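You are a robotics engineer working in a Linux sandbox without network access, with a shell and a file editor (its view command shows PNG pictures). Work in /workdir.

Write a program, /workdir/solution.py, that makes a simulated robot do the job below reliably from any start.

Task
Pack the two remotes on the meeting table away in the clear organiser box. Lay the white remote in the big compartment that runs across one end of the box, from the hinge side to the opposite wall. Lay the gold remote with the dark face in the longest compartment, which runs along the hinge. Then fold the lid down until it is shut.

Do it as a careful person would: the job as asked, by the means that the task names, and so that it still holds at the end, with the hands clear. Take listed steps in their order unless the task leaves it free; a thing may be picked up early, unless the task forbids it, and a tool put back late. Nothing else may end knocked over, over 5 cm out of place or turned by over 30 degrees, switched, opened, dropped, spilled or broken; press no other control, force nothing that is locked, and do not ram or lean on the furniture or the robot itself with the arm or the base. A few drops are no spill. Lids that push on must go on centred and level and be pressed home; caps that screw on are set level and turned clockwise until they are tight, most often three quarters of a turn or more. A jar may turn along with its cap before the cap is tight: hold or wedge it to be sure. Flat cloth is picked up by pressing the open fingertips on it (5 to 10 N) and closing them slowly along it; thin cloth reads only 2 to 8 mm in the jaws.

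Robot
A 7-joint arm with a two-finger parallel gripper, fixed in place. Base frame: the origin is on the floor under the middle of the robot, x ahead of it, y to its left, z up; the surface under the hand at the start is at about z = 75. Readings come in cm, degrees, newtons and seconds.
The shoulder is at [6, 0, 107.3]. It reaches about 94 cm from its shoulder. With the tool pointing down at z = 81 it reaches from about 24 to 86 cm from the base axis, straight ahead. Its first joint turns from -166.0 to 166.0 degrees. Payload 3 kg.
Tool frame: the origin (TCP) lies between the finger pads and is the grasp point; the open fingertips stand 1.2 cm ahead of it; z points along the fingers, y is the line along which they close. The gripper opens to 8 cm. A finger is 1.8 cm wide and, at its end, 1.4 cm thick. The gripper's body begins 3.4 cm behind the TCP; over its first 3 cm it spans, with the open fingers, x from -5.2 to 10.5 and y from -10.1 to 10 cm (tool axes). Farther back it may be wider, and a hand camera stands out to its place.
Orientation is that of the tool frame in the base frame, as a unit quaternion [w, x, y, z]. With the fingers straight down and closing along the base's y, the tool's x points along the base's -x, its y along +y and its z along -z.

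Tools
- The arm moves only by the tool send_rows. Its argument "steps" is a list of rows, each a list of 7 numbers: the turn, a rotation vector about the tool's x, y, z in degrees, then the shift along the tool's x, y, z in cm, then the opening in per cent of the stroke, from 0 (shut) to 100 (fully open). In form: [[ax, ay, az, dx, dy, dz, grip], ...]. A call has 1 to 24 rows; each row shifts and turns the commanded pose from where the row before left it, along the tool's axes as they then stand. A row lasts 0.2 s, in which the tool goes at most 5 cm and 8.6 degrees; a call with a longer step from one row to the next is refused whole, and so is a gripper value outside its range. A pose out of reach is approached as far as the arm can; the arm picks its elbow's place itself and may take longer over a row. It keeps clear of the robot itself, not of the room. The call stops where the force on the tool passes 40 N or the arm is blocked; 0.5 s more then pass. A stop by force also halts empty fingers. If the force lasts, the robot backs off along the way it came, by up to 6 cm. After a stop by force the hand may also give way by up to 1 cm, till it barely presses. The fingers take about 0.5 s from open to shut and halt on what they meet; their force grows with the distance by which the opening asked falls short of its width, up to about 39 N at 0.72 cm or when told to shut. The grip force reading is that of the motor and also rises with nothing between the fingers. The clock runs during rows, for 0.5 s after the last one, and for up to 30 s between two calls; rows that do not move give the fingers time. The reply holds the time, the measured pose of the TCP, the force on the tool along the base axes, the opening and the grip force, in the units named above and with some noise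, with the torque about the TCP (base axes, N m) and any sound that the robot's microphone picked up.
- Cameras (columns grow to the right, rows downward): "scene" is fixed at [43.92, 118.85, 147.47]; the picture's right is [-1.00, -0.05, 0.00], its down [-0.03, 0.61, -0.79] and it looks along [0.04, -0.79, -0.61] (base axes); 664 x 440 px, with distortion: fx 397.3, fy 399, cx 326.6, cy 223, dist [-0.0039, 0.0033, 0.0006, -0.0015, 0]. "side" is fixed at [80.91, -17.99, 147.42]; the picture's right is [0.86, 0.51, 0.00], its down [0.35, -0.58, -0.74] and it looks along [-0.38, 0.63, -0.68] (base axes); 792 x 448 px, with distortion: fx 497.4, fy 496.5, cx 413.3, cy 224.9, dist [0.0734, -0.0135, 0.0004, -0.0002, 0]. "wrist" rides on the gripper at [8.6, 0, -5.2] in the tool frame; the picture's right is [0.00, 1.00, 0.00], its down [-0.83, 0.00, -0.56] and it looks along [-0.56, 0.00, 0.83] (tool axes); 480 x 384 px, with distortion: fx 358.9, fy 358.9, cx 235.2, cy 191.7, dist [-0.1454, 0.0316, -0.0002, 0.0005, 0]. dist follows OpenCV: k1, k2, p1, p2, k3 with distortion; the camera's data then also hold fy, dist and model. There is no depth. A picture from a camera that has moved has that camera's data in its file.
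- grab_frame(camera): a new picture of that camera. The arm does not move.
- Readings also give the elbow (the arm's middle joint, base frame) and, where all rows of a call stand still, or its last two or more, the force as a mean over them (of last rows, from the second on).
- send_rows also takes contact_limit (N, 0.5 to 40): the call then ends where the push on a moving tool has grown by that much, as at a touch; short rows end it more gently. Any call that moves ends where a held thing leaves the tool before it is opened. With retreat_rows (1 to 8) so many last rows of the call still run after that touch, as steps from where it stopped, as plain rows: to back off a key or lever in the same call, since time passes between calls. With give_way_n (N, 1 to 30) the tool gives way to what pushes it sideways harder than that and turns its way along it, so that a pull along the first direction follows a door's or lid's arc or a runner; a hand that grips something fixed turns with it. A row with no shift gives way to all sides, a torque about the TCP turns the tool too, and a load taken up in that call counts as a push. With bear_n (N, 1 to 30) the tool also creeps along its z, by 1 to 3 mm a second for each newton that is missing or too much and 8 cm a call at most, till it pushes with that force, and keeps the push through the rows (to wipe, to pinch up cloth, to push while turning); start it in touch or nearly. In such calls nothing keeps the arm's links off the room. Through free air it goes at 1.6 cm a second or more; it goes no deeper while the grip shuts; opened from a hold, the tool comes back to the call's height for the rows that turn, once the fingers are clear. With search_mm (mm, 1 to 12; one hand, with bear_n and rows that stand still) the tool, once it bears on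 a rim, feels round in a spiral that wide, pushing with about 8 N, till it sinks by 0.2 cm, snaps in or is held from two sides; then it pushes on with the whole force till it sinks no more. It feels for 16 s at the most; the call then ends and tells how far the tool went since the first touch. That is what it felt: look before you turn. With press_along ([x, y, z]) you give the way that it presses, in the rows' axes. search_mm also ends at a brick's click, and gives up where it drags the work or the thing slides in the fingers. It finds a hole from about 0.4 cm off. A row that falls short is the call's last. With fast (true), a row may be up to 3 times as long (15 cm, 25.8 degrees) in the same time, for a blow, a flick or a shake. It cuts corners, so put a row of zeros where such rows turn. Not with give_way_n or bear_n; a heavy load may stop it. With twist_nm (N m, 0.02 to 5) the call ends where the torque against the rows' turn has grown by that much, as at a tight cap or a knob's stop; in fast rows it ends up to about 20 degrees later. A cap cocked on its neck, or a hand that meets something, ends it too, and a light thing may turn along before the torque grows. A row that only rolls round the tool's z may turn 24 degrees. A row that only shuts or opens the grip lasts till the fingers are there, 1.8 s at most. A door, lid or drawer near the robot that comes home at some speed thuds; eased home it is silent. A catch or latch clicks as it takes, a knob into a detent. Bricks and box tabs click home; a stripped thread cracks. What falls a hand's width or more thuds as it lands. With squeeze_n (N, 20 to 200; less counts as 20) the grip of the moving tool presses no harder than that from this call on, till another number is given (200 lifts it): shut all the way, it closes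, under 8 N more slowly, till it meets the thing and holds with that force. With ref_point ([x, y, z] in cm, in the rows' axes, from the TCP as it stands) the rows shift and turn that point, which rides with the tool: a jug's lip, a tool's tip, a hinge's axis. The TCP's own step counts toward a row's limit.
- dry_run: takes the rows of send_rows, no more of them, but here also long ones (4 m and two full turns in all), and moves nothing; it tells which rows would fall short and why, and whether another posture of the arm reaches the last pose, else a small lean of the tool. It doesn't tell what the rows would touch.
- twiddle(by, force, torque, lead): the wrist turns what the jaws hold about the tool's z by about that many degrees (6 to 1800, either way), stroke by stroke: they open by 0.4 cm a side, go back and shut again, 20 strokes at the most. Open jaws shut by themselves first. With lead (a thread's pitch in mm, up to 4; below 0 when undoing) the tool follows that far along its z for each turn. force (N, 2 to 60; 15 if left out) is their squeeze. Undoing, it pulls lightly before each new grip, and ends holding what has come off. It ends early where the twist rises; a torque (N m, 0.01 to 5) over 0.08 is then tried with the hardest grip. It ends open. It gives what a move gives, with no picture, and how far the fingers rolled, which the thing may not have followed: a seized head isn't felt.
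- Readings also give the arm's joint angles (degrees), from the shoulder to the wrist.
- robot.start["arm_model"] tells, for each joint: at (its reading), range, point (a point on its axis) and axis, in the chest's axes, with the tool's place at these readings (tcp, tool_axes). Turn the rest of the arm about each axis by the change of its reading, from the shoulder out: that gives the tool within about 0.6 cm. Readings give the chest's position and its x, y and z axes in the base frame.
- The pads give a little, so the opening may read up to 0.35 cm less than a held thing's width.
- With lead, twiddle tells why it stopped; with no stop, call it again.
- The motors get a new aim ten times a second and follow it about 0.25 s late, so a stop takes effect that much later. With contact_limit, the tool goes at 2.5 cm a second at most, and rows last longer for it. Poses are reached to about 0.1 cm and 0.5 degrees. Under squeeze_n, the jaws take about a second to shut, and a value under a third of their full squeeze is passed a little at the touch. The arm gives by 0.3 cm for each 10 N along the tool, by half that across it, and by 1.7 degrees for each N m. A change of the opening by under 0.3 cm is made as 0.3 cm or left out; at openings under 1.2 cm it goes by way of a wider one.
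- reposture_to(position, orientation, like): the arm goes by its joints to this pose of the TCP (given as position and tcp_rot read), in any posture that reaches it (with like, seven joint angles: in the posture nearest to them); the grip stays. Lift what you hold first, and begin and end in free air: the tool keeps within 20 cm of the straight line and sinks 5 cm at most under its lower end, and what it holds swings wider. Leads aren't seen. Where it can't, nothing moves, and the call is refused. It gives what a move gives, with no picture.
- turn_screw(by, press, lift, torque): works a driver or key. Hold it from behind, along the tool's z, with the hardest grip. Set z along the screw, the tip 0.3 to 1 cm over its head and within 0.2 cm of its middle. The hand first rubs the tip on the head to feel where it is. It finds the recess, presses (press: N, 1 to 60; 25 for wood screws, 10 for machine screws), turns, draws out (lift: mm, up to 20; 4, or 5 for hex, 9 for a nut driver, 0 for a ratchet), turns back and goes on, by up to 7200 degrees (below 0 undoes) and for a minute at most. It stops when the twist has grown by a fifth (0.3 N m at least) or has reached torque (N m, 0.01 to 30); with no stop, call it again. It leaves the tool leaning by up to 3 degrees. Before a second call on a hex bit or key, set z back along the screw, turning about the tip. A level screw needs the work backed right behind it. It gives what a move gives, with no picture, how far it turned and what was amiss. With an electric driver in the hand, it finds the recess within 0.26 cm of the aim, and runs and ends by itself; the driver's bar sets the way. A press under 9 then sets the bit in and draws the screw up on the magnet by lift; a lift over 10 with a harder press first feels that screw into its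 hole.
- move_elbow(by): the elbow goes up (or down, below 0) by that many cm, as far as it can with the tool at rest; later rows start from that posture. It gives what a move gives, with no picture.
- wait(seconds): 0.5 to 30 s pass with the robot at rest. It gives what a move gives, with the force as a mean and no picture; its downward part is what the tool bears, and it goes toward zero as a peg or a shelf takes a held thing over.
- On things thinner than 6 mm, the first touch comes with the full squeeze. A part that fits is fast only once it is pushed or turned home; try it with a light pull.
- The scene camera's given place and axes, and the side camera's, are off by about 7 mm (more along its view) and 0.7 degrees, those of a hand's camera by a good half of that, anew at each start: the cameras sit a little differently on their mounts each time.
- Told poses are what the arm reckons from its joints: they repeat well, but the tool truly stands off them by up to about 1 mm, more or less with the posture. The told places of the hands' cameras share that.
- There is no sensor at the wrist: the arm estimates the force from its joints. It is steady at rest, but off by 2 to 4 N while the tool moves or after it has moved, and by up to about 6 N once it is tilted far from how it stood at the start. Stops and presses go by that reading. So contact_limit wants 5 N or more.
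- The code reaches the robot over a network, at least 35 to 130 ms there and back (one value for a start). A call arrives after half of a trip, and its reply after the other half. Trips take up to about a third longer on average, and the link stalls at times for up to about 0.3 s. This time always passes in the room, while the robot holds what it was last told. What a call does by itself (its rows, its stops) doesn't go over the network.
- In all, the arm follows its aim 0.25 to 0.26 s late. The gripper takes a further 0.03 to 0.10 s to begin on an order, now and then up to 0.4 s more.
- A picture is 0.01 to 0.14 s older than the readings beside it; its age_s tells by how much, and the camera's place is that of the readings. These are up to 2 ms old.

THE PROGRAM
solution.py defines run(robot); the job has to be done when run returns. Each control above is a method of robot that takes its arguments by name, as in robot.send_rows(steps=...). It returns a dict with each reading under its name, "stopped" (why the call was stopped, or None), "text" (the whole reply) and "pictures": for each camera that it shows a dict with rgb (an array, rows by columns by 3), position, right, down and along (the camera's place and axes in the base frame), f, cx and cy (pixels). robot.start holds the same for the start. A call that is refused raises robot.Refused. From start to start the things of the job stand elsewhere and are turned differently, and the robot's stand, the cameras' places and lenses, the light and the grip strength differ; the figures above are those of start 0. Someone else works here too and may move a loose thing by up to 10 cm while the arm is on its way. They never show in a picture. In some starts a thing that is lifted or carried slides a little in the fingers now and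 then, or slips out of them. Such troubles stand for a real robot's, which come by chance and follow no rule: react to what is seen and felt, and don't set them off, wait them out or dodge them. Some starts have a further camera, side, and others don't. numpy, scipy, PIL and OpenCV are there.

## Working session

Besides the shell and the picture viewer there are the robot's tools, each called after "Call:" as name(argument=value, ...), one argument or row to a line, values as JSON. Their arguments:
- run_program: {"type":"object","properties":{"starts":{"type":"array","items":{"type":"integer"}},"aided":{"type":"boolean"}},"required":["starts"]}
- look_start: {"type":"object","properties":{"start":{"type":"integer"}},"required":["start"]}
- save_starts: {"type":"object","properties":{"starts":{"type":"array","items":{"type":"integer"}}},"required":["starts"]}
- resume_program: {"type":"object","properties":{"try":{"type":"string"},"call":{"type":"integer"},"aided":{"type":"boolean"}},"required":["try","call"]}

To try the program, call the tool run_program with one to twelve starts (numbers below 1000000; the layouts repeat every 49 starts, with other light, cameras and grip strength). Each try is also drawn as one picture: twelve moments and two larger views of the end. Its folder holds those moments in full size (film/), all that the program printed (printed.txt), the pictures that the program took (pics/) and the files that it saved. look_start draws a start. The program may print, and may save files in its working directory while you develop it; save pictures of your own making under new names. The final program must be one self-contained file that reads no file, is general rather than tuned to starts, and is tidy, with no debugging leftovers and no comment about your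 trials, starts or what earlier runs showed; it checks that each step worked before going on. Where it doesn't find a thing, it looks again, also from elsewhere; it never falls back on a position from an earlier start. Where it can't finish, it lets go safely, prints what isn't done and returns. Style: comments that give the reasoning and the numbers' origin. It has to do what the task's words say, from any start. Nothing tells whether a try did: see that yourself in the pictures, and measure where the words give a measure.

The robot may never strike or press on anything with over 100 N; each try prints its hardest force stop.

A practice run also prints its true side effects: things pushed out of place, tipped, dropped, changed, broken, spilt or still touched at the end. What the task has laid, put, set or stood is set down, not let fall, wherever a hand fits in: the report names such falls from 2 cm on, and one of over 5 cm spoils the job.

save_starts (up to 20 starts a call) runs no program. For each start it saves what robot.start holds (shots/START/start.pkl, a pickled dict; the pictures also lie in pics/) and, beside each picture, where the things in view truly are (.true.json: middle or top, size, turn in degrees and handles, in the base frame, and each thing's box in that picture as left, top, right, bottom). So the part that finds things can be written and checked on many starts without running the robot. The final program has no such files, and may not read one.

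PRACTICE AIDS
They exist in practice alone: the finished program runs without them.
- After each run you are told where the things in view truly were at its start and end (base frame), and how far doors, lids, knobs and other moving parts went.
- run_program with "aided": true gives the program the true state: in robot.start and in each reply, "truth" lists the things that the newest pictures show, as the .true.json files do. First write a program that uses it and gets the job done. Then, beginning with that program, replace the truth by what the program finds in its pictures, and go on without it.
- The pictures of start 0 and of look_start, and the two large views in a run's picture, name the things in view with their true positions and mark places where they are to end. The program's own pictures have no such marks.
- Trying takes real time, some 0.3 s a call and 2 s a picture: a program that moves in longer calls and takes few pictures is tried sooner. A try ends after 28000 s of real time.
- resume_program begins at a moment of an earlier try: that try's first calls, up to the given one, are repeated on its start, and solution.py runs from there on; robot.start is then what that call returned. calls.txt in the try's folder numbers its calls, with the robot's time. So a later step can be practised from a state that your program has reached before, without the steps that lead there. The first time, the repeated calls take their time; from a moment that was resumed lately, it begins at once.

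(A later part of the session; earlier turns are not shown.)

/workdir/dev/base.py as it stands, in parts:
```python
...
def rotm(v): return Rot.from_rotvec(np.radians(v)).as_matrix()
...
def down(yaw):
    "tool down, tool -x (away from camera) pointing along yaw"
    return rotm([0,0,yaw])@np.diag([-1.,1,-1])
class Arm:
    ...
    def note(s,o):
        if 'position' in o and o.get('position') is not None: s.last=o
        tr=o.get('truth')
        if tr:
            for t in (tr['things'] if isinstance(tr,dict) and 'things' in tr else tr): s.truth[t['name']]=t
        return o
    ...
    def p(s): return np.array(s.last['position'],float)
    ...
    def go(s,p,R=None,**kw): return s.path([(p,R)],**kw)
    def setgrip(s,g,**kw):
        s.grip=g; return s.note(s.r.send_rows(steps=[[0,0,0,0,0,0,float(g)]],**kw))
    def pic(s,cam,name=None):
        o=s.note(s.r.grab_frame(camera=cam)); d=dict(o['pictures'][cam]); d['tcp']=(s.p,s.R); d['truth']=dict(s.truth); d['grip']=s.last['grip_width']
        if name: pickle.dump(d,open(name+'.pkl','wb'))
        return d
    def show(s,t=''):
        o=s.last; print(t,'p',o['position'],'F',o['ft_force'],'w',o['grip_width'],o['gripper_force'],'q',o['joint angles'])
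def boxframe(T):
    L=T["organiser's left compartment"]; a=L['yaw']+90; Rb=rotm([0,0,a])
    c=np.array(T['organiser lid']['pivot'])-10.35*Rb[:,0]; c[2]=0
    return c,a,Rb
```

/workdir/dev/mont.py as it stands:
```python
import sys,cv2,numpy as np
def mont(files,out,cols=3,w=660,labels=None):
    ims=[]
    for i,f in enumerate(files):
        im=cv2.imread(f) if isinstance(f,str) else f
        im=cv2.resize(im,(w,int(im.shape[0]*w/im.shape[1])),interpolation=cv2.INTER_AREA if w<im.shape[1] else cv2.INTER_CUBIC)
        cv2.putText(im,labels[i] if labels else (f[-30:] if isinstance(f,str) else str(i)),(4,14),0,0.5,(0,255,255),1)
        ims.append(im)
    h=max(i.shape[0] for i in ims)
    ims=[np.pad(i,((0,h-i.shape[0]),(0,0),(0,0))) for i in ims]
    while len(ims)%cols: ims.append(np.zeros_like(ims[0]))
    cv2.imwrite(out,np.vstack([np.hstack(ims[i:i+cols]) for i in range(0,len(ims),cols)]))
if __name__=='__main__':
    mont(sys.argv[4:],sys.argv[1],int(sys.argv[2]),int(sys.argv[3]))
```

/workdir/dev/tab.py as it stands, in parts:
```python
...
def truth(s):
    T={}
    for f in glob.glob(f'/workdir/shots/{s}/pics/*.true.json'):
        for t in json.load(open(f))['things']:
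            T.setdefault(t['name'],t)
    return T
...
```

View /workdir/runs/004_start6/film.png

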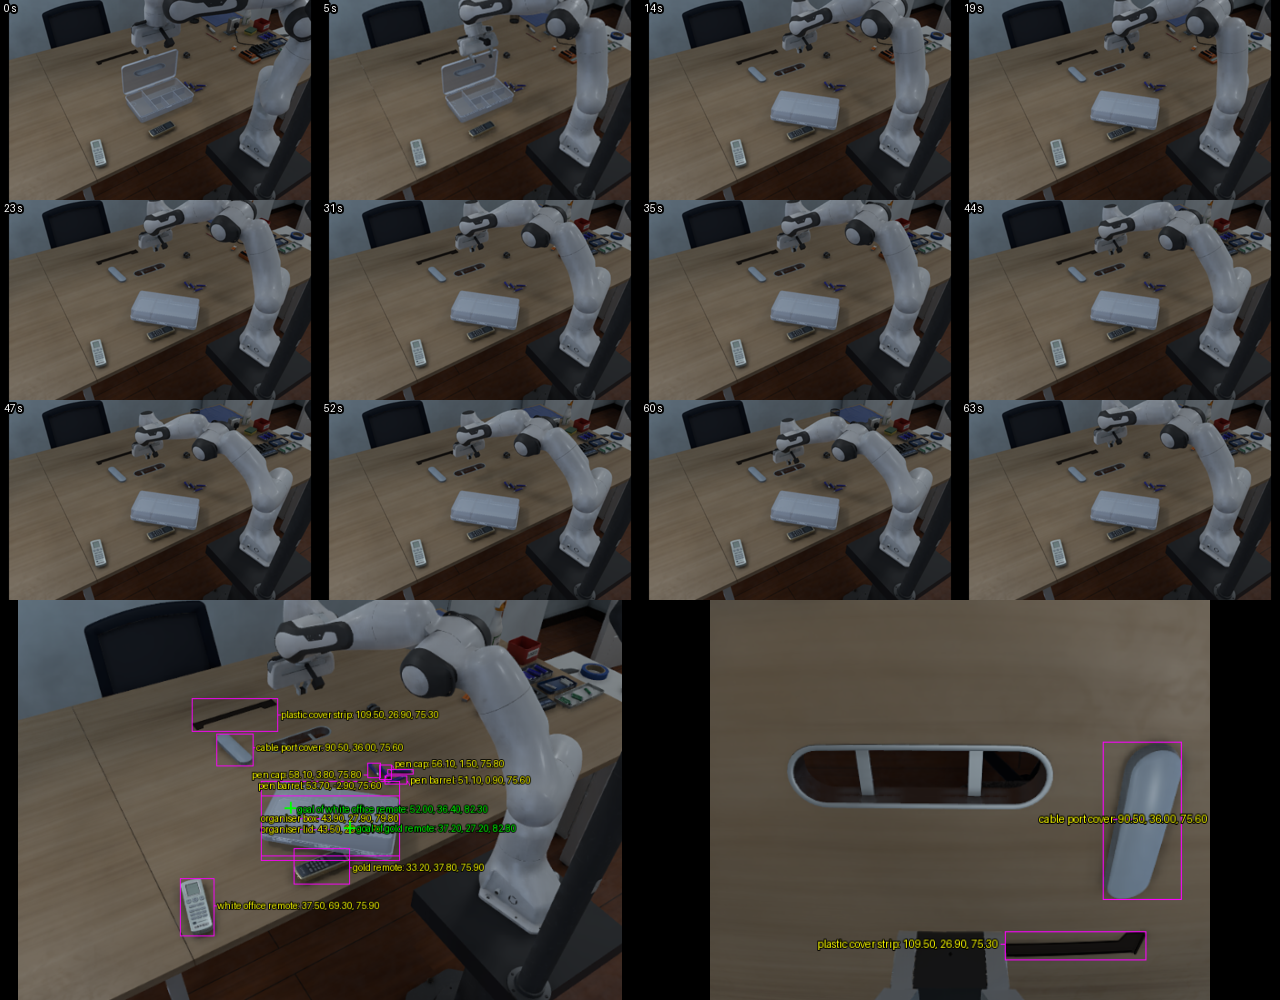

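```bash
cd /workdir/runs/004_start6; ls . pics film | tr '\n' ' '; head -c 3500 printed.txt; head -20 calls.txt | cut -c1-200
```

```text
.: calls.txt film film.png pics printed.txt solution.py w0.pkl w1.pkl w2.pkl w3.pkl w4.pkl  film: 00_0s.png 01_5s.png 02_14s.png 03_19s.png 04_23s.png 05_31s.png 06_35s.png 07_44s.png 08_47s.png 09_52s.png 10_60s.png 11_63s.png  pics: 000_scene.json 000_scene.png 000_side.json 000_side.png 000_wrist.json 000_wrist.png 002_wrist.json 002_wrist.png 004_wrist.json 004_wrist.png 007_wrist.json 007_wrist.png 009_wrist.json 009_wrist.png 014_scene.json 014_scene.png 017_scene.json 017_scene.png 020_scene.json 020_scene.png 023_scene.json 023_scene.png 026_scene.json 026_scene.png 029_scene.json 029_scene.png 032_scene.json 032_scene.png 035_scene.json 035_scene.png 038_scene.json 038_scene.png 041_scene.json 041_scene.png 044_scene.json 044_scene.png 047_scene.json 047_scene.png 050_wrist.json 050_wrist.png 051_side.json 051_side.png <class 'list'> [{'name': 'white office remote', 'centre': [37.5, 69.3, 75.9], 'size': [4.9, 15.0, 1.8], 'yaw': -101.0, 'tilt': 0, 'foot_top_z': [75.0, 76.8]}, {'name': "organiser's left compartment", 'top': [53.7, 3
dict_keys(['stopped', 'text', 't', 'position', 'tcp_rot', 'ft_force', 'moment', 'grip_width', 'gripper_force', 'joint angles', 'elbow', "joints allow a turn about the tool's z of", 'chest position', 'chest axes', 'truth', 'pictures']) []
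t: 1.8
position: [48.4, 25.95, 117.98]
tcp_rot: [-0.001, 0.0, 1.0, 0.001]
ft_force: [0.6, 0.6, 1.5]
moment: [-0.02, 0.04, 0.0]
grip_width: 8.0
gripper_force: 0.0
joint angles: [40.3, -11.8, -8.0, 115.6, -1.6, 76.2, 32.7]
elbow: [7.89, 0.11, 139.89]
joints allow a turn about the tool's z of: [90.0, -290.0]
chest position: [0.0, 0.02, 107.29]
chest axes: [[1.0, 0.0, 0.0], [0.0, 1.0, 0.0], [0.0, 0.0, 1.0]]
 p [41.43, 26.1, 108.11] F [-1.1, 3.3, -0.9] w 8.0 0.1 q [39.4, -0.4, -10.5, 116.2, 15.5, 94.7, 25.8]
 p [51.52, 25.88, 105.92] F [0.4, 1.6, -0.8] w 8.0 0.0 q [34.8, 16.3, -12.2, 97.4, 15.9, 98.5, 20.2]
 p [56.48, 17.98, 100.03] F [-2.6, 2.6, 0.1] w 0.0 16.2 q [33.6, 2.8, -14.0, 126.2, 0.7, 51.1, 19.2]
ang 100 p [66.94, 18.0, 99.67] F [-1.1, 1.1, 0.3] w 0.0 15.4 q [32.5, 19.9, -17.7, 104.1, 6.8, 57.1, 12.1]
   lid {'name': 'organiser lid', 'centre': [43.5, 28.4, 76.2], 'handles': [[48.4, 19.0, 76.0]], 'moves': 'turns', 'axis': [0.69, 0.73, 0.0], 'pivot': [36.3, 35.2, 78.3], 'now': -0.0, 'shut_open': [0.0, 191.0]} 22.0 [52.0, 36.4, 82.3]
   lid {'name': 'organiser lid', 'centre': [43.5, 28.4, 76.2], 'handles': [[48.4, 19.0, 76.0]], 'moves': 'turns', 'axis': [0.69, 0.73, 0.0], 'pivot': [36.3, 35.2, 78.3], 'now': -0.0, 'shut_open': [0.0, 191.0]} 22.0 [52.0, 36.4, 82.3]
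ang 115 p [71.56, 17.92, 98.2] F [-0.7, 0.8, -1.3] w 0.0 15.7 q [29.2, 28.7, -16.6, 92.9, 8.9, 59.8, 10.1]
   lid {'name': 'organiser lid', 'centre': [43.5, 28.4, 76.2], 'handles': [[48.4, 19.0, 76.0]], 'moves': 'turns', 'axis': [0.69, 0.73, 0.0], 'pivot': [36.3, 35.2, 78.3], 'now': -0.0, 'shut_open': [0.0, 191.0]} 22.0 [52.0, 36.4, 82.3]
   lid {'name': 'organiser lid', 'centre': [43.5, 28.4, 76.2], 'handles': [[48.4, 19.0, 76.0]], 'moves': 'turns', 'axis': [0.69, 0.73, 0.0], 'pivot': [36.3, 35.2, 78.3], 'now': -0.0, 'shut_open': [0.0, 191.0]} 22.0 [52.0, 36.4, 82.3]
ang 130 p [75.68, 17.84, 95.75] F [-1.0, 1.6, -0.3] w 0.0 16.2 q [27.3, 38.0, -17.0, 81.8, 11.6, 62.0, 8.3]
   lid {'name': 'organiser lid', 'centre': [43.5, 28.4, 76.2], 'handles': [[48.4, 19.0, 76.0]], 'moves': 'turns', 'axis': [0.69, 0.73, 0.0], 'pivot': [36.3, 35.2, 78.3], 'now': -0.0, 'shut_open': [0.0, 191.0]} 22.0 [52.0, 36.4, 82.3]
   lid {'name': 'organiser lid', 'centre': [43.5, 28.4, 76.2], 'handles': [[48.4, 19.0, 76.0]], 'moves': 'turns', 'axis': [0.69, 0.73, 0.0], 'pivot': [36.3, 35.2, 78.3], 'now': -0.0, 'shut_open': [0.0, 191.0]} 22.0 [52.0, 36.4, 82.3]
ang 145 p [78.95, 17.95, 92.09] F [-2.1, 1.5, -0.2] w 0.0 16.7 q [24.4, 47.2, -15.5, 71.3, 12.5, 63.2, 8.0]
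   lid {'name': 'organiser lid', 'centre': [43.5, 28.4, 76.2], 'handles': [[48.4, 19.0, 76.0]], 'moves': 'turns', 'axis': [0.69, 0.73, 0.0], 'pivot': [36.3, 35.2, 78.3], 'now': -0.0, 'shut_open': [0.0, 191.0]} 22.0 [52.0, 36.4, 82.3]
   lid {'name': 'organiser lid', 'centre': [43.5, 28.4, 76.2], 'handles': [[48.4, 19.0, 76.0]], 'moves': 'turns', 'axis': [0.69, 0.73, 0.0], 'pivot': [36.3, 35.2, 78.3], 'now': -0.0, 'shut_open': [0.0, 191.0]} 22.0 [52.0, 36.4, 82.3]
ang 160 p [81.27, 17.94, 87.83] F1 1.8 s send_rows
2 1.9 s grab_frame
3 3.7 s send_rows
4 3.9 s grab_frame
5 5.3 s send_rows
6 5.4 s grab_frame
7 7.0 s send_rows
8 7.1 s grab_frame
9 8.3 s send_rows
10 9.5 s send_rows
11 14.3 s send_rows
12 14.4 s grab_frame
13 15.3 s send_rows
14 18.9 s wait
15 19.0 s grab_frame
16 19.8 s send_rows
17 22.6 s send_rows
18 22.6 s grab_frame
19 23.5 s send_rows
20 27.1 s wait
```

```bash
cd /workdir/runs/004_start6; python3 ../../dev/mont.py ../../dev/m1.png 3 660 pics/002_wrist.png pics/004_wrist.png pics/007_wrist.png pics/009_wrist.png film/01_5s.png pics/014_scene.png
```

```text
(no output)
```

View /workdir/dev/m1.png

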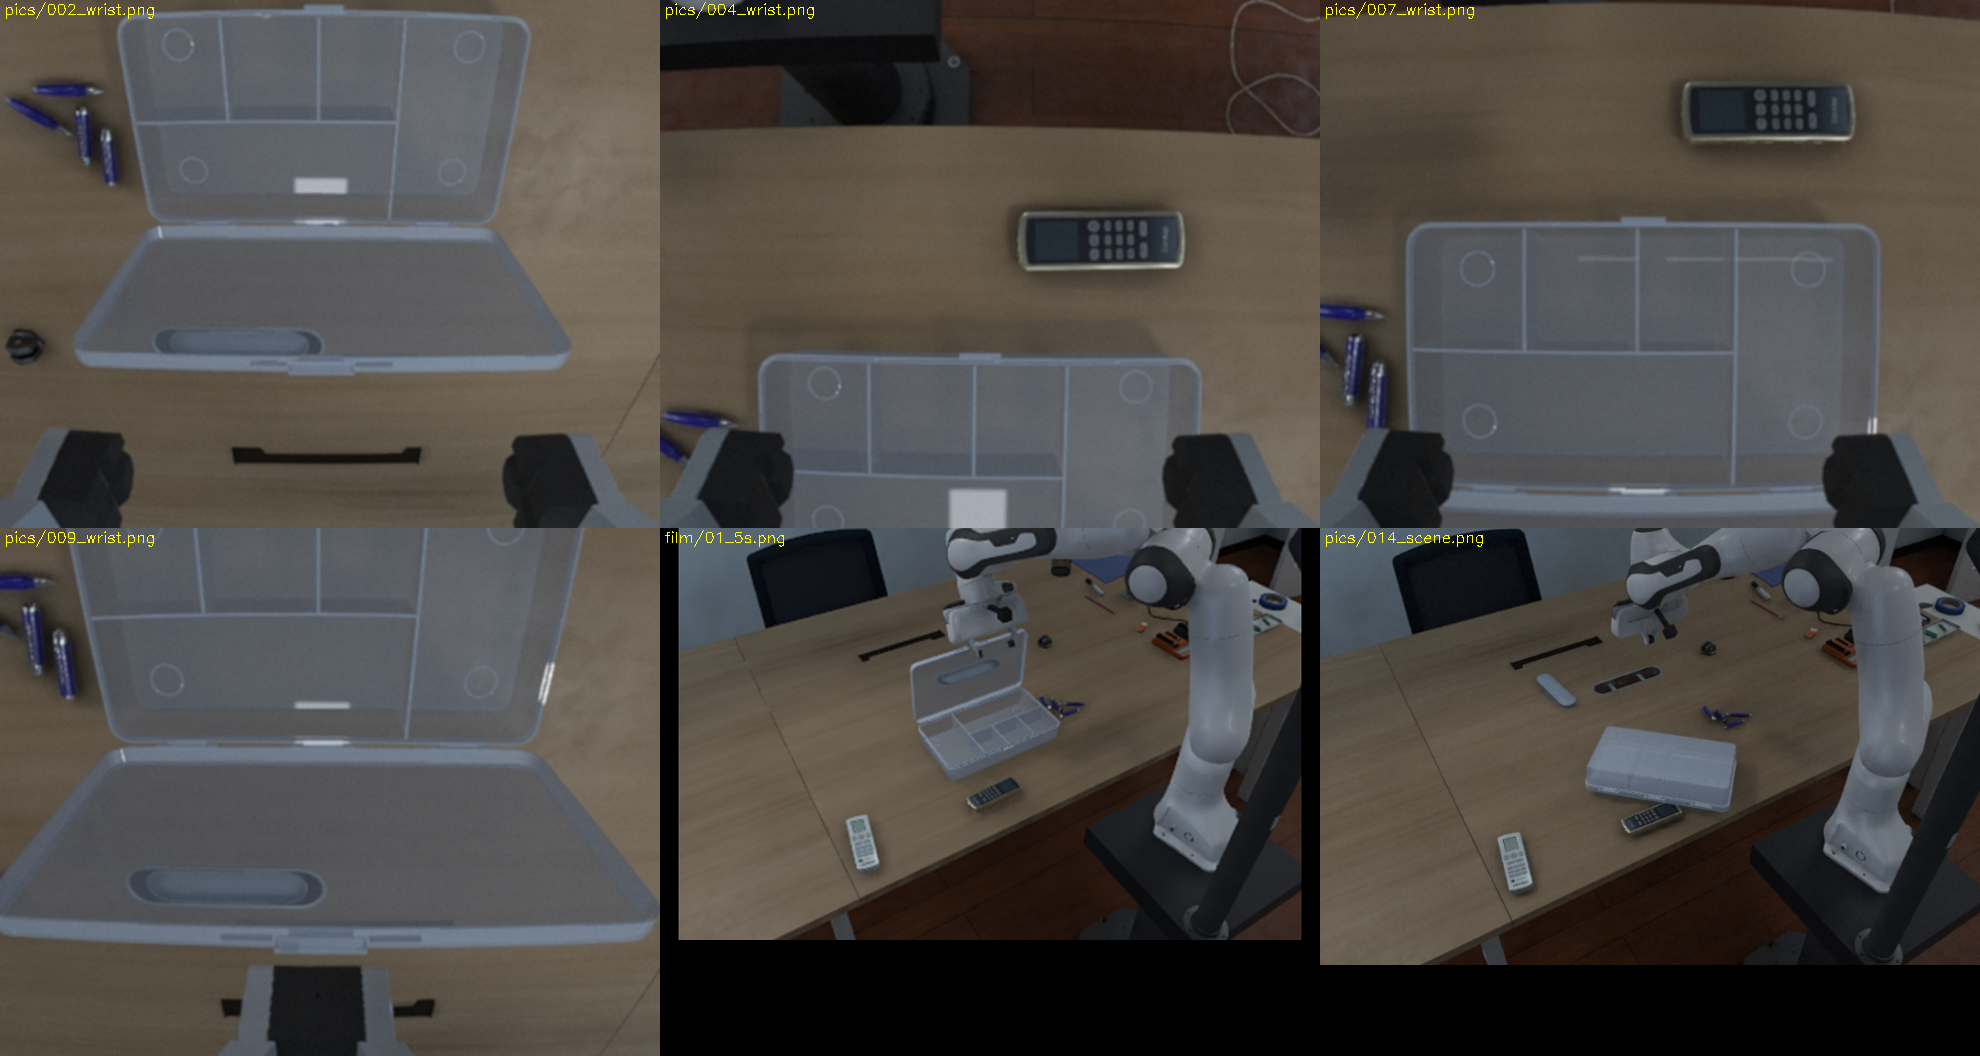

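```bash
cd /workdir; cat > dev/e2.py <<'E'
def run(robot):
    A=Arm(robot)
    c,a,Rb=boxframe(A.truth); B=lambda u,v,z: c+Rb@np.array([u,v,z])
    def lid(t,pic=False):
        if pic: A.pic('scene')
        L=A.truth['organiser lid']; print(t,A.last['ft_force'],'lid',L['now'],L['centre'],L['pivot'],A.truth["organiser's left compartment"]['top'],A.truth["organiser's long back compartment"]['top'])
    A.go(B(3,-5,112),down(a),grip=0); A.go(B(3,-5,99)); A.pic('side'); lid('start',True)
    for u in np.arange(7,14.1,0.5):
        A.go(B(u,-5,99),step=0.25); lid(u,True)
        if A.truth["organiser's left compartment"]['top'][2]>76.5: break
    A.pic('side')
    for u in np.arange(u,6,-1):
        A.go(B(u,-5,99),step=0.25); lid(u,True)
E
cat dev/base.py dev/e2.py > solution.py
```

```text
(no output)
```

Call:
run_program(
  starts=[36],
  aided=true,
)

```text
start 36: the program ran to its end; ended at 36 s after 51 calls; force stops 0; side effects: none; picture: runs/005_start36/film.png
truly, at the start (base frame, cm): white office remote middle [81.8, 36.7, 75.9], turned -142.0 degrees; organiser's left compartment top [63.7, 37.7, 75.2], turned -90.0 degrees; gold remote middle [43.0, 16.0, 75.9], turned -21.0 degrees; organiser's long back compartment top [68.2, 20.8, 75.2], turned -90.0 degrees; organiser lid middle [74.1, 26.0, 90.4], turned to 86.0 degrees (shut 0.0, open 191.0); organiser latch middle [72.0, 26.0, 101.0], turned to 26.0 degrees (shut 0.0, open 80.0); minus key middle [41.0, 13.3, 76.9], slid to -0.0 (shut 0.0, open 0.1); plus key middle [42.7, 12.6, 76.9], slid to -0.0 (shut 0.0, open 0.1); clean key middle [42.2, 14.0, 76.9], slid to -0.0 (shut 0.0, open 0.1); timer key middle [41.1, 14.4, 76.9], slid to -0.0 (shut 0.0, open 0.1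); lock key middle [43.3, 13.6, 76.9], slid to -0.0 (shut 0.0, open 0.1); quiet key middle [42.5, 14.9, 76.9], slid to -0.0 (shut 0.0, open 0.1); eco key middle [41.5, 15.3, 76.9], slid to -0.0 (shut 0.0, open 0.1); light key middle [43.6, 14.5, 76.9], slid to -0.0 (shut 0.0, open 0.1); sleep key middle [42.9, 15.8, 76.9], slid to -0.0 (shut 0.0, open 0.1); swing key middle [41.8, 16.2, 76.9], slid to -0.0 (shut 0.0, open 0.1)
truly, at the end (base frame, cm): white office remote middle [81.8, 36.7, 75.9], turned -142.0 degrees; organiser's left compartment top [63.9, 37.7, 75.2], turned -90.0 degrees; gold remote middle [43.0, 16.0, 75.9], turned -21.0 degrees; organiser's long back compartment top [68.3, 20.8, 75.2], turned -90.0 degrees; organiser lid middle [83.7, 26.0, 77.8], turned to 188.6 degrees (shut 0.0, open 191.0); organiser box middle [63.6, 26.0, 77.7], turned -90.0 degrees; plus key middle [81.3, 34.8, 76.9], slid to -0.0 (shut 0.0, open 0.1); fan key middle [80.8, 36.5, 76.9], slid to -0.0 (shut 0.0, open 0.1); turbo key middle [79.7, 37.3, 76.9], slid to -0.0 (shut 0.0, open 0.1); pen cap middle [68.1, 3.7, 75.8], turned -96.0 degrees; power key middle [82.5, 35.8, 76.9], slid to -0.0 (shut 0.0, open 0.1); light key middle [79.0, 38.2, 76.9], slid to -0.0 (shut 0.0, open 0.1); lock key middle [78.3, 39.0, 76.9], slid to -0.0 (shut 0.0, open 0.1); sleep key middle [80.7, 38.1, 76.9], slid to -0.0 (shut 0.0, open 0.1); quiet key middle [80.0, 39.0, 76.9], slid to -0.0 (shut 0.0, open 0.1); mode key middle [82.2, 37.6, 76.9], slid to -0.0 (shut 0.0, open 0.1)
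truly, parts that move: organiser lid turns from 0 (shut) to 191 (open) degrees: 86 at the start, 86 to 188.6 on the way, 188.6 at the end; organiser latch turns from 0 (shut) to 80 (open) degrees: 26 at the start, 26 to 26.1 on the way, 26.1 at the end; minus key slides from 0 (shut) to 1 (open) mm: -0 at the start, -0 to -0 on the way, -0 at the end; plus key slides from 0 (shut) to 1 (open) mm: -0 at the start, -0 to -0 on the way, -0 at the end; clean key slides from 0 (shut) to 1 (open) mm: -0 at the start, -0 to -0 on the way, -0 at the end; timer key slides from 0 (shut) to 1 (open) mm: -0 at the start, -0 to -0 on the way, -0 at the end; lock key slides from 0 (shut) to 1 (open) mm: -0 at the start, -0 to -0 on the way, -0 at the end; quiet key slides from 0 (shut) to 1 (open) mm: -0 at the start, -0 to -0 on the way, -0 at the end

7.0 [-1.7, -0.9, 0.1] lid 86.0 [74.1, 26.0, 90.4] [73.8, 26.0, 80.3] [63.7, 37.7, 75.2] [68.2, 20.8, 75.2]
7.5 [-2.2, -0.8, -1.3] lid 86.0 [74.1, 26.0, 90.4] [73.8, 26.0, 80.3] [63.7, 37.7, 75.2] [68.2, 20.8, 75.2]
8.0 [-3.9, -1.6, 0.3] lid 86.6 [74.2, 26.0, 90.4] [73.8, 26.0, 80.3] [63.7, 37.7, 75.2] [68.2, 20.8, 75.2]
8.5 [-3.2, -1.3, -0.2] lid 87.8 [74.4, 26.0, 90.4] [73.8, 26.0, 80.3] [63.7, 37.7, 75.2] [68.2, 20.8, 75.2]
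9.0 [-0.6, -2.3, -0.2] lid 109.7 [78.2, 26.0, 89.4] [73.8, 26.0, 80.3] [63.7, 37.7, 75.2] [68.2, 20.8, 75.2]
9.5 [-2.7, -1.7, -0.1] lid 188.6 [83.7, 26.0, 77.8] [73.9, 26.0, 80.3] [63.9, 37.7, 75.2] [68.3, 20.8, 75.2]
10.0 [-2.7, -1.0, -0.1] lid 188.6 [83.7, 26.0, 77.8] [73.9, 26.0, 80.3] [63.9, 37.7, 75.2] [68.3, 20.8, 75.2]
10.5 [-2.8, 0.3, -0.8] lid 188.6 [83.7, 26.0, 77.8] [73.9, 26.0, 80.3] [63.9, 37.7, 75.2] [68.3, 20.8, 75.2]
11.0 [-3.4, -0.9, -0.2] lid 188.6 [83.7, 26.0, 77.8] [73.9, 26.0, 80.3] [63.9, 37.7, 75.2] [68.3, 20.8, 75.2]
11.5 [-2.1, -0.5, 0.2] lid 188.6 [83.7, 26.0, 77.8] [73.9, 26.0, 80.3] [63.9, 37.7, 75.2] [68.3, 20.8, 75.2]
12.0 [-2.4, -1.4, 0.7] lid 188.6 [83.7, 26.0, 77.8] [73.9, 26.0, 80.3] [63.9, 37.7, 75.2] [68.3, 20.8, 75.2]
12.5 [-1.1, 0.1, 0.1] lid 188.6 [83.7, 26.0, 77.8] [73.9, 26.0, 80.3] [63.9, 37.7, 75.2] [68.3, 20.8, 75.2]
13.0 [-2.1, -1.0, -0.1] lid 188.6 [83.7, 26.0, 77.8] [73.9, 26.0, 80.3] [63.9, 37.7, 75.2] [68.3, 20.8, 75.2]
13.5 [-3.5, -1.6, 1.8] lid 188.6 [83.7, 26.0, 77.8] [73.9, 26.0, 80.3] [63.9, 37.7, 75.2] [68.3, 20.8, 75.2]
14.0 [-0.4, -3.6, 2.0] lid 188.6 [83.7, 26.0, 77.8] [73.9, 26.0, 80.3] [63.9, 37.7, 75.2] [68.3, 20.8, 75.2]
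14.0 [-2.2, -1.5, 0.5] lid 188.6 [83.7, 26.0, 77.8] [73.9, 26.0, 80.3] [63.9, 37.7, 75.2] [68.3, 20.8, 75.2]
13.0 [-2.0, -1.4, 1.8] lid 188.6 [83.7, 26.0, 77.8] [73.9, 26.0, 80.3] [63.9, 37.7, 75.2] [68.3, 20.8, 75.2]
12.0 [-1.7, -1.3, 1.0] lid 188.6 [83.7, 26.0, 77.8] [73.9, 26.0, 80.3] [63.9, 37.7, 75.2] [68.3, 20.8, 75.2]
11.0 [-1.9, -2.0, 0.3] lid 188.6 [83.7, 26.0, 77.8] [73.9, 26.0, 80.3] [63.9, 37.7, 75.2] [68.3, 20.8, 75.2]
10.0 [-1.5, -1.8, 0.0] lid 188.6 [83.7, 26.0, 77.8] [73.9, 26.0, 80.3] [63.9, 37.7, 75.2] [68.3, 20.8, 75.2]
9.0 [-2.2, -2.0, 0.7] lid 188.6 [83.7, 26.0, 77.8] [73.9, 26.0, 80.3] [63.9, 37.7, 75.2] [68.3, 20.8, 75.2]
8.0 [-2.3, -1.9, 0.3] lid 188.6 [83.7, 26.0, 77.8] [73.9, 26.0, 80.3] [63.9, 37.7, 75.2] [68.3, 20.8, 75.2]
7.0 [-1.5, 0.5, 0.7] lid 188.6 [83.7, 26.0, 77.8] [73.9, 26.0, 80.3] [63.9, 37.7, 75.2] [68.3, 20.8, 75.2]
```

```bash
cd /workdir; cat >> dev/base.py <<'E'
CAM=np.array([8.6,0,-5.2]); CAMR=np.array([[0,1,0],[-.8281,0,-.5607],[-.5607,0,.8281]]).T
def lookpose(eye,target,up):
    a=np.array(target,float)-eye; a/=np.linalg.norm(a); d=-np.array(up,float); d-=a*(d@a); d/=np.linalg.norm(d)
    R=np.c_[np.cross(d,a),d,a]@CAMR.T; R=Rot.from_matrix(R).as_matrix()
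    return eye-R@CAM,R
E
cat > dev/e3.py <<'E'
def run(robot):
    A=Arm(robot)
    c,a,Rb=boxframe(A.truth); B=lambda u,v,z: c+Rb@np.array([u,v,z]); U,V,Z=Rb.T
    A.go(B(-5,0,118),down(a)); A.pic('wrist','w0')
    A.go(B(6,0,109),down(a)); A.pic('wrist','w1')
    A.go(B(11,0,106),down(a)); A.pic('wrist','w2')
    A.go(B(11,-3,110),down(a)); A.go(B(11,-3,106),down(a+90)); A.pic('wrist','w3')
    A.go(B(11,-26,108),down(a+90));  A.go(B(9,-26,92),down(a+90)@rotm([0,-25,0])); A.show(); A.pic('wrist','w4')
    A.go(B(6,-24,83),down(a+90)@rotm([0,-35,0])); A.show(); A.pic('wrist','w5')
    A.go(B(-10,-26,95),down(a+45)); A.go(B(-16,0,95),down(a)); A.go(B(-14,0,83),down(a)@rotm([0,-30,0])); A.pic('wrist','w6')
    A.go(B(-14,0,92),down(a)); A.go(B(-1,8,90),down(a)); A.pic('wrist','w7')
    W=A.truth['white office remote']; p=np.array(W['centre']); yaw=(W['yaw']+90+90)%180-90
    A.go([p[0],p[1],92],down(yaw)); A.pic('wrist','w8'); A.go([p[0],p[1],80]); A.pic('wrist','w9')
    A.go([p[0],p[1],75+0.5+1.2],step=1); A.show()
    A.setgrip(0); A.show('grip'); A.pic('wrist','w10')
    A.go(A.p+[0,0,8]); A.show(); A.pic('wrist','w11'); print(A.truth['white office remote'])
    A.go(B(0.25,11.7,84),down(a)); A.pic('wrist','w12');A.pic('scene')
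    for z in np.arange(80.5,76.4,-0.25):
        A.go(B(0.25,11.7,z),step=0.25); A.note(robot.wait(seconds=0.5)); W=A.truth['white office remote']
        print(z,A.last['position'],A.last['ft_force'],A.last['grip_width'],W['centre'],W['tilt'],A.truth["organiser's left compartment"]['top'],A.truth['organiser lid']['now'])
        if A.last['ft_force'][2]>12: break
    A.pic('wrist','w13'); A.pic('scene'); A.pic('side')
E
cat dev/base.py dev/e3.py > solution.py
```

```text
(no output)
```

Call:
run_program(
  starts=[29],
  aided=true,
)

```text
start 29: the program ran to its end; ended at 80 s after 70 calls; force stops 1, the hardest at 40 N; side effects: remote b is still touched; organiser is still touched; picture: runs/006_start29/film.png
truly, at the start (base frame, cm): white office remote middle [38.3, 46.5, 75.9], turned -7.0 degrees; organiser's left compartment top [53.7, 42.7, 75.2], turned -90.0 degrees; gold remote middle [34.7, 26.9, 75.9], turned 45.0 degrees; organiser's long back compartment top [58.2, 25.8, 75.2], turned -90.0 degrees; organiser lid middle [64.1, 31.0, 90.4], turned to 86.0 degrees (shut 0.0, open 191.0)
truly, at the end (base frame, cm): white office remote middle [53.8, 42.7, 76.2], turned -90.0 degrees; organiser's left compartment top [54.6, 42.6, 75.2], turned -91.0 degrees; gold remote middle [34.7, 26.9, 75.9], turned 45.0 degrees; organiser's long back compartment top [58.6, 25.7, 75.2], turned -91.0 degrees; organiser lid middle [64.5, 30.7, 90.4], turned to 84.9 degrees (shut 0.0, open 191.0); mode key middle [53.3, 43.6, 77.1], slid to -0.0 (shut 0.0, open 0.1); fan key middle [53.3, 41.8, 77.1], slid to -0.0 (shut 0.0, open 0.1); power key middle [55.0, 42.7, 77.1], slid to -0.0 (shut 0.0, open 0.1); sleep key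 middle [52.0, 42.6, 77.1], slid to -0.0 (shut 0.0, open 0.1); minus key middle [55.0, 44.2, 77.2], slid to -0.0 (shut 0.0, open 0.1); plus key middle [55.0, 41.1, 77.1], slid to -0.0 (shut 0.0, open 0.1); swing key middle [52.0, 43.9, 77.2], slid to -0.0 (shut 0.0, open 0.1); turbo key middle [52.0, 41.4, 77.1], slid to -0.0 (shut 0.0, open 0.1); quiet key middle [50.9, 42.6, 77.1], slid to -0.0 (shut 0.0, open 0.1); eco key middle [50.9, 43.9, 77.2], slid to -0.0 (shut 0.0, open 0.1); light key middle [50.9, 41.4, 77.1], slid to -0.0 (shut 0.0, open 0.1)
truly, parts that move: organiser lid turns from 0 (shut) to 191 (open) degrees: 86 at the start, 84.8 to 86 on the way, 84.9 at the end; organiser latch turns from 0 (shut) to 80 (open) degrees: 26 at the start, 26 to 26 on the way, 26 at the end; plus key slides from 0 (shut) to 1 (open) mm: -0 at the start, -0 to -0 on the way, -0 at the end; power key slides from 0 (shut) to 1 (open) mm: -0 at the start, -0 to -0 on the way, -0 at the end; minus key slides from 0 (shut) to 1 (open) mm: -0 at the start, -0 to -0 on the way, -0 at the end; fan key slides from 0 (shut) to 1 (open) mm: -0 at the start, -0 to -0 on the way, -0 at the end; mode key slides from 0 (shut) to 1 (open) mm: -0 at the start, -0 to -0 on the way, -0 at the end; clean key slides from 0 (shut) to 1 (open) mm: -0 at the start, -0 to -0 on the way, -0 at the end
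 p [62.43, 5.11, 92.08] F [0.4, -1.3, 2.3] w 8.01 0.1 q [15.2, 16.8, -16.2, 121.3, 40.3, 50.4, -119.0]
 p [59.46, 6.99, 82.96] F [-0.7, 0.1, 0.3] w 8.01 0.0 q [9.6, 25.2, -9.6, 124.5, 58.0, 47.6, -136.1]
STOP stopped in row 4: the force on the tool passed its limit at 40 N (the readings are from after the stop); the commanded pose is now the measured one
 p [38.36, 46.43, 76.87] F [-0.8, -1.3, 0.7] w 8.01 0.0 q [78.8, 36.1, -21.1, 121.7, 24.8, 25.1, -43.9]
grip p [38.33, 46.53, 76.85] F [-1.4, -0.8, 0.9] w 4.86 38.6 q [78.7, 36.1, -20.9, 121.5, 24.8, 25.3, -43.9]
 p [38.27, 46.51, 84.86] F [-1.7, 0.0, 1.1] w 4.86 39.3 q [82.8, 25.4, -26.5, 124.2, 17.2, 33.0, -38.8]
{'name': 'white office remote', 'centre': [38.3, 46.5, 83.9], 'size': [4.9, 15.0, 1.8], 'yaw': -7.0, 'tilt': 0, 'foot_top_z': [83.0, 84.9]}
80.5 [53.59, 42.61, 80.51] [0.5, -1.4, 1.5] 4.86 [53.6, 42.5, 79.6] 2 [54.6, 42.7, 75.2] 84.9
80.25 [53.71, 42.75, 80.24] [0.4, -1.1, 1.9] 4.86 [53.7, 42.7, 79.3] 2 [54.6, 42.7, 75.2] 84.9
80.0 [53.7, 42.65, 80.01] [-0.9, -1.1, 1.4] 4.86 [53.7, 42.6, 79.1] 2 [54.6, 42.7, 75.2] 84.9
79.75 [53.7, 42.71, 79.75] [-1.4, -1.9, 1.2] 4.86 [53.7, 42.7, 78.8] 2 [54.6, 42.7, 75.2] 84.9
79.5 [53.68, 42.7, 79.53] [-2.0, -1.6, 1.3] 4.86 [53.7, 42.7, 78.6] 2 [54.6, 42.7, 75.2] 84.9
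79.25 [53.67, 42.74, 79.2] [-2.2, -2.5, 1.0] 4.86 [53.7, 42.7, 78.3] 2 [54.6, 42.7, 75.2] 84.9
79.0 [53.74, 42.66, 79.06] [-1.6, -1.9, 1.8] 4.86 [53.7, 42.6, 78.1] 2 [54.6, 42.7, 75.2] 84.9
78.75 [53.65, 42.68, 78.75] [-1.1, -2.0, 1.5] 4.86 [53.7, 42.6, 77.8] 2 [54.6, 42.7, 75.2] 84.9
78.5 [53.77, 42.67, 78.5] [-0.9, -1.6, 1.0] 4.86 [53.8, 42.6, 77.5] 2 [54.6, 42.7, 75.2] 84.9
78.25 [53.69, 42.73, 78.22] [0.3, -2.0, -0.2] 4.86 [53.7, 42.7, 77.3] 2 [54.6, 42.7, 75.2] 84.9
78.0 [53.67, 42.78, 78.04] [-0.3, -1.5, 0.2] 4.86 [53.7, 42.7, 77.1] 2 [54.6, 42.7, 75.2] 84.9
77.75 [53.74, 42.61, 77.7] [-1.2, -0.7, -0.6] 4.86 [53.7, 42.6, 76.8] 2 [54.5, 42.6, 75.2] 84.8
77.5 [53.74, 42.73, 77.49] [-1.1, -1.4, -0.5] 4.86 [53.7, 42.7, 76.5] 2 [54.5, 42.6, 75.2] 84.8
77.25 [53.63, 42.7, 77.26] [-1.4, -0.8, 0.3] 4.86 [53.6, 42.7, 76.3] 2 [54.5, 42.6, 75.2] 84.8
77.0 [53.75, 42.71, 77.15] [-1.1, -1.5, 3.6] 4.86 [53.7, 42.7, 76.2] 2 [54.5, 42.6, 75.2] 84.9
76.75 [53.76, 42.71, 77.15] [-2.1, -2.7, 10.9] 4.86 [53.7, 42.7, 76.2] 2 [54.5, 42.6, 75.2] 84.9
76.5 [53.8, 42.72, 77.13] [-3.9, -3.0, 24.6] 4.86 [53.8, 42.7, 76.2] 2 [54.6, 42.6, 75.2] 84.9
```

```bash
cd /workdir; cat > dev/pk.py <<'E'
import sys,pickle,cv2
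from mont import mont
run=sys.argv[1]; names=sys.argv[4:]
mont([pickle.load(open(f'{run}/{n}.pkl','rb'))['rgb'][:,:,::-1].copy() for n in names],'/workdir/dev/m1.png',int(sys.argv[2]),int(sys.argv[3]),names)
E
python3 dev/pk.py runs/006_start29 3 660 w1 w2 w3 w4 w5 w6; cp dev/m1.png dev/m2.png; python3 dev/pk.py runs/006_start29 3 660 w7 w8 w9 w10 w12 w13
```

```text
(no output)
```

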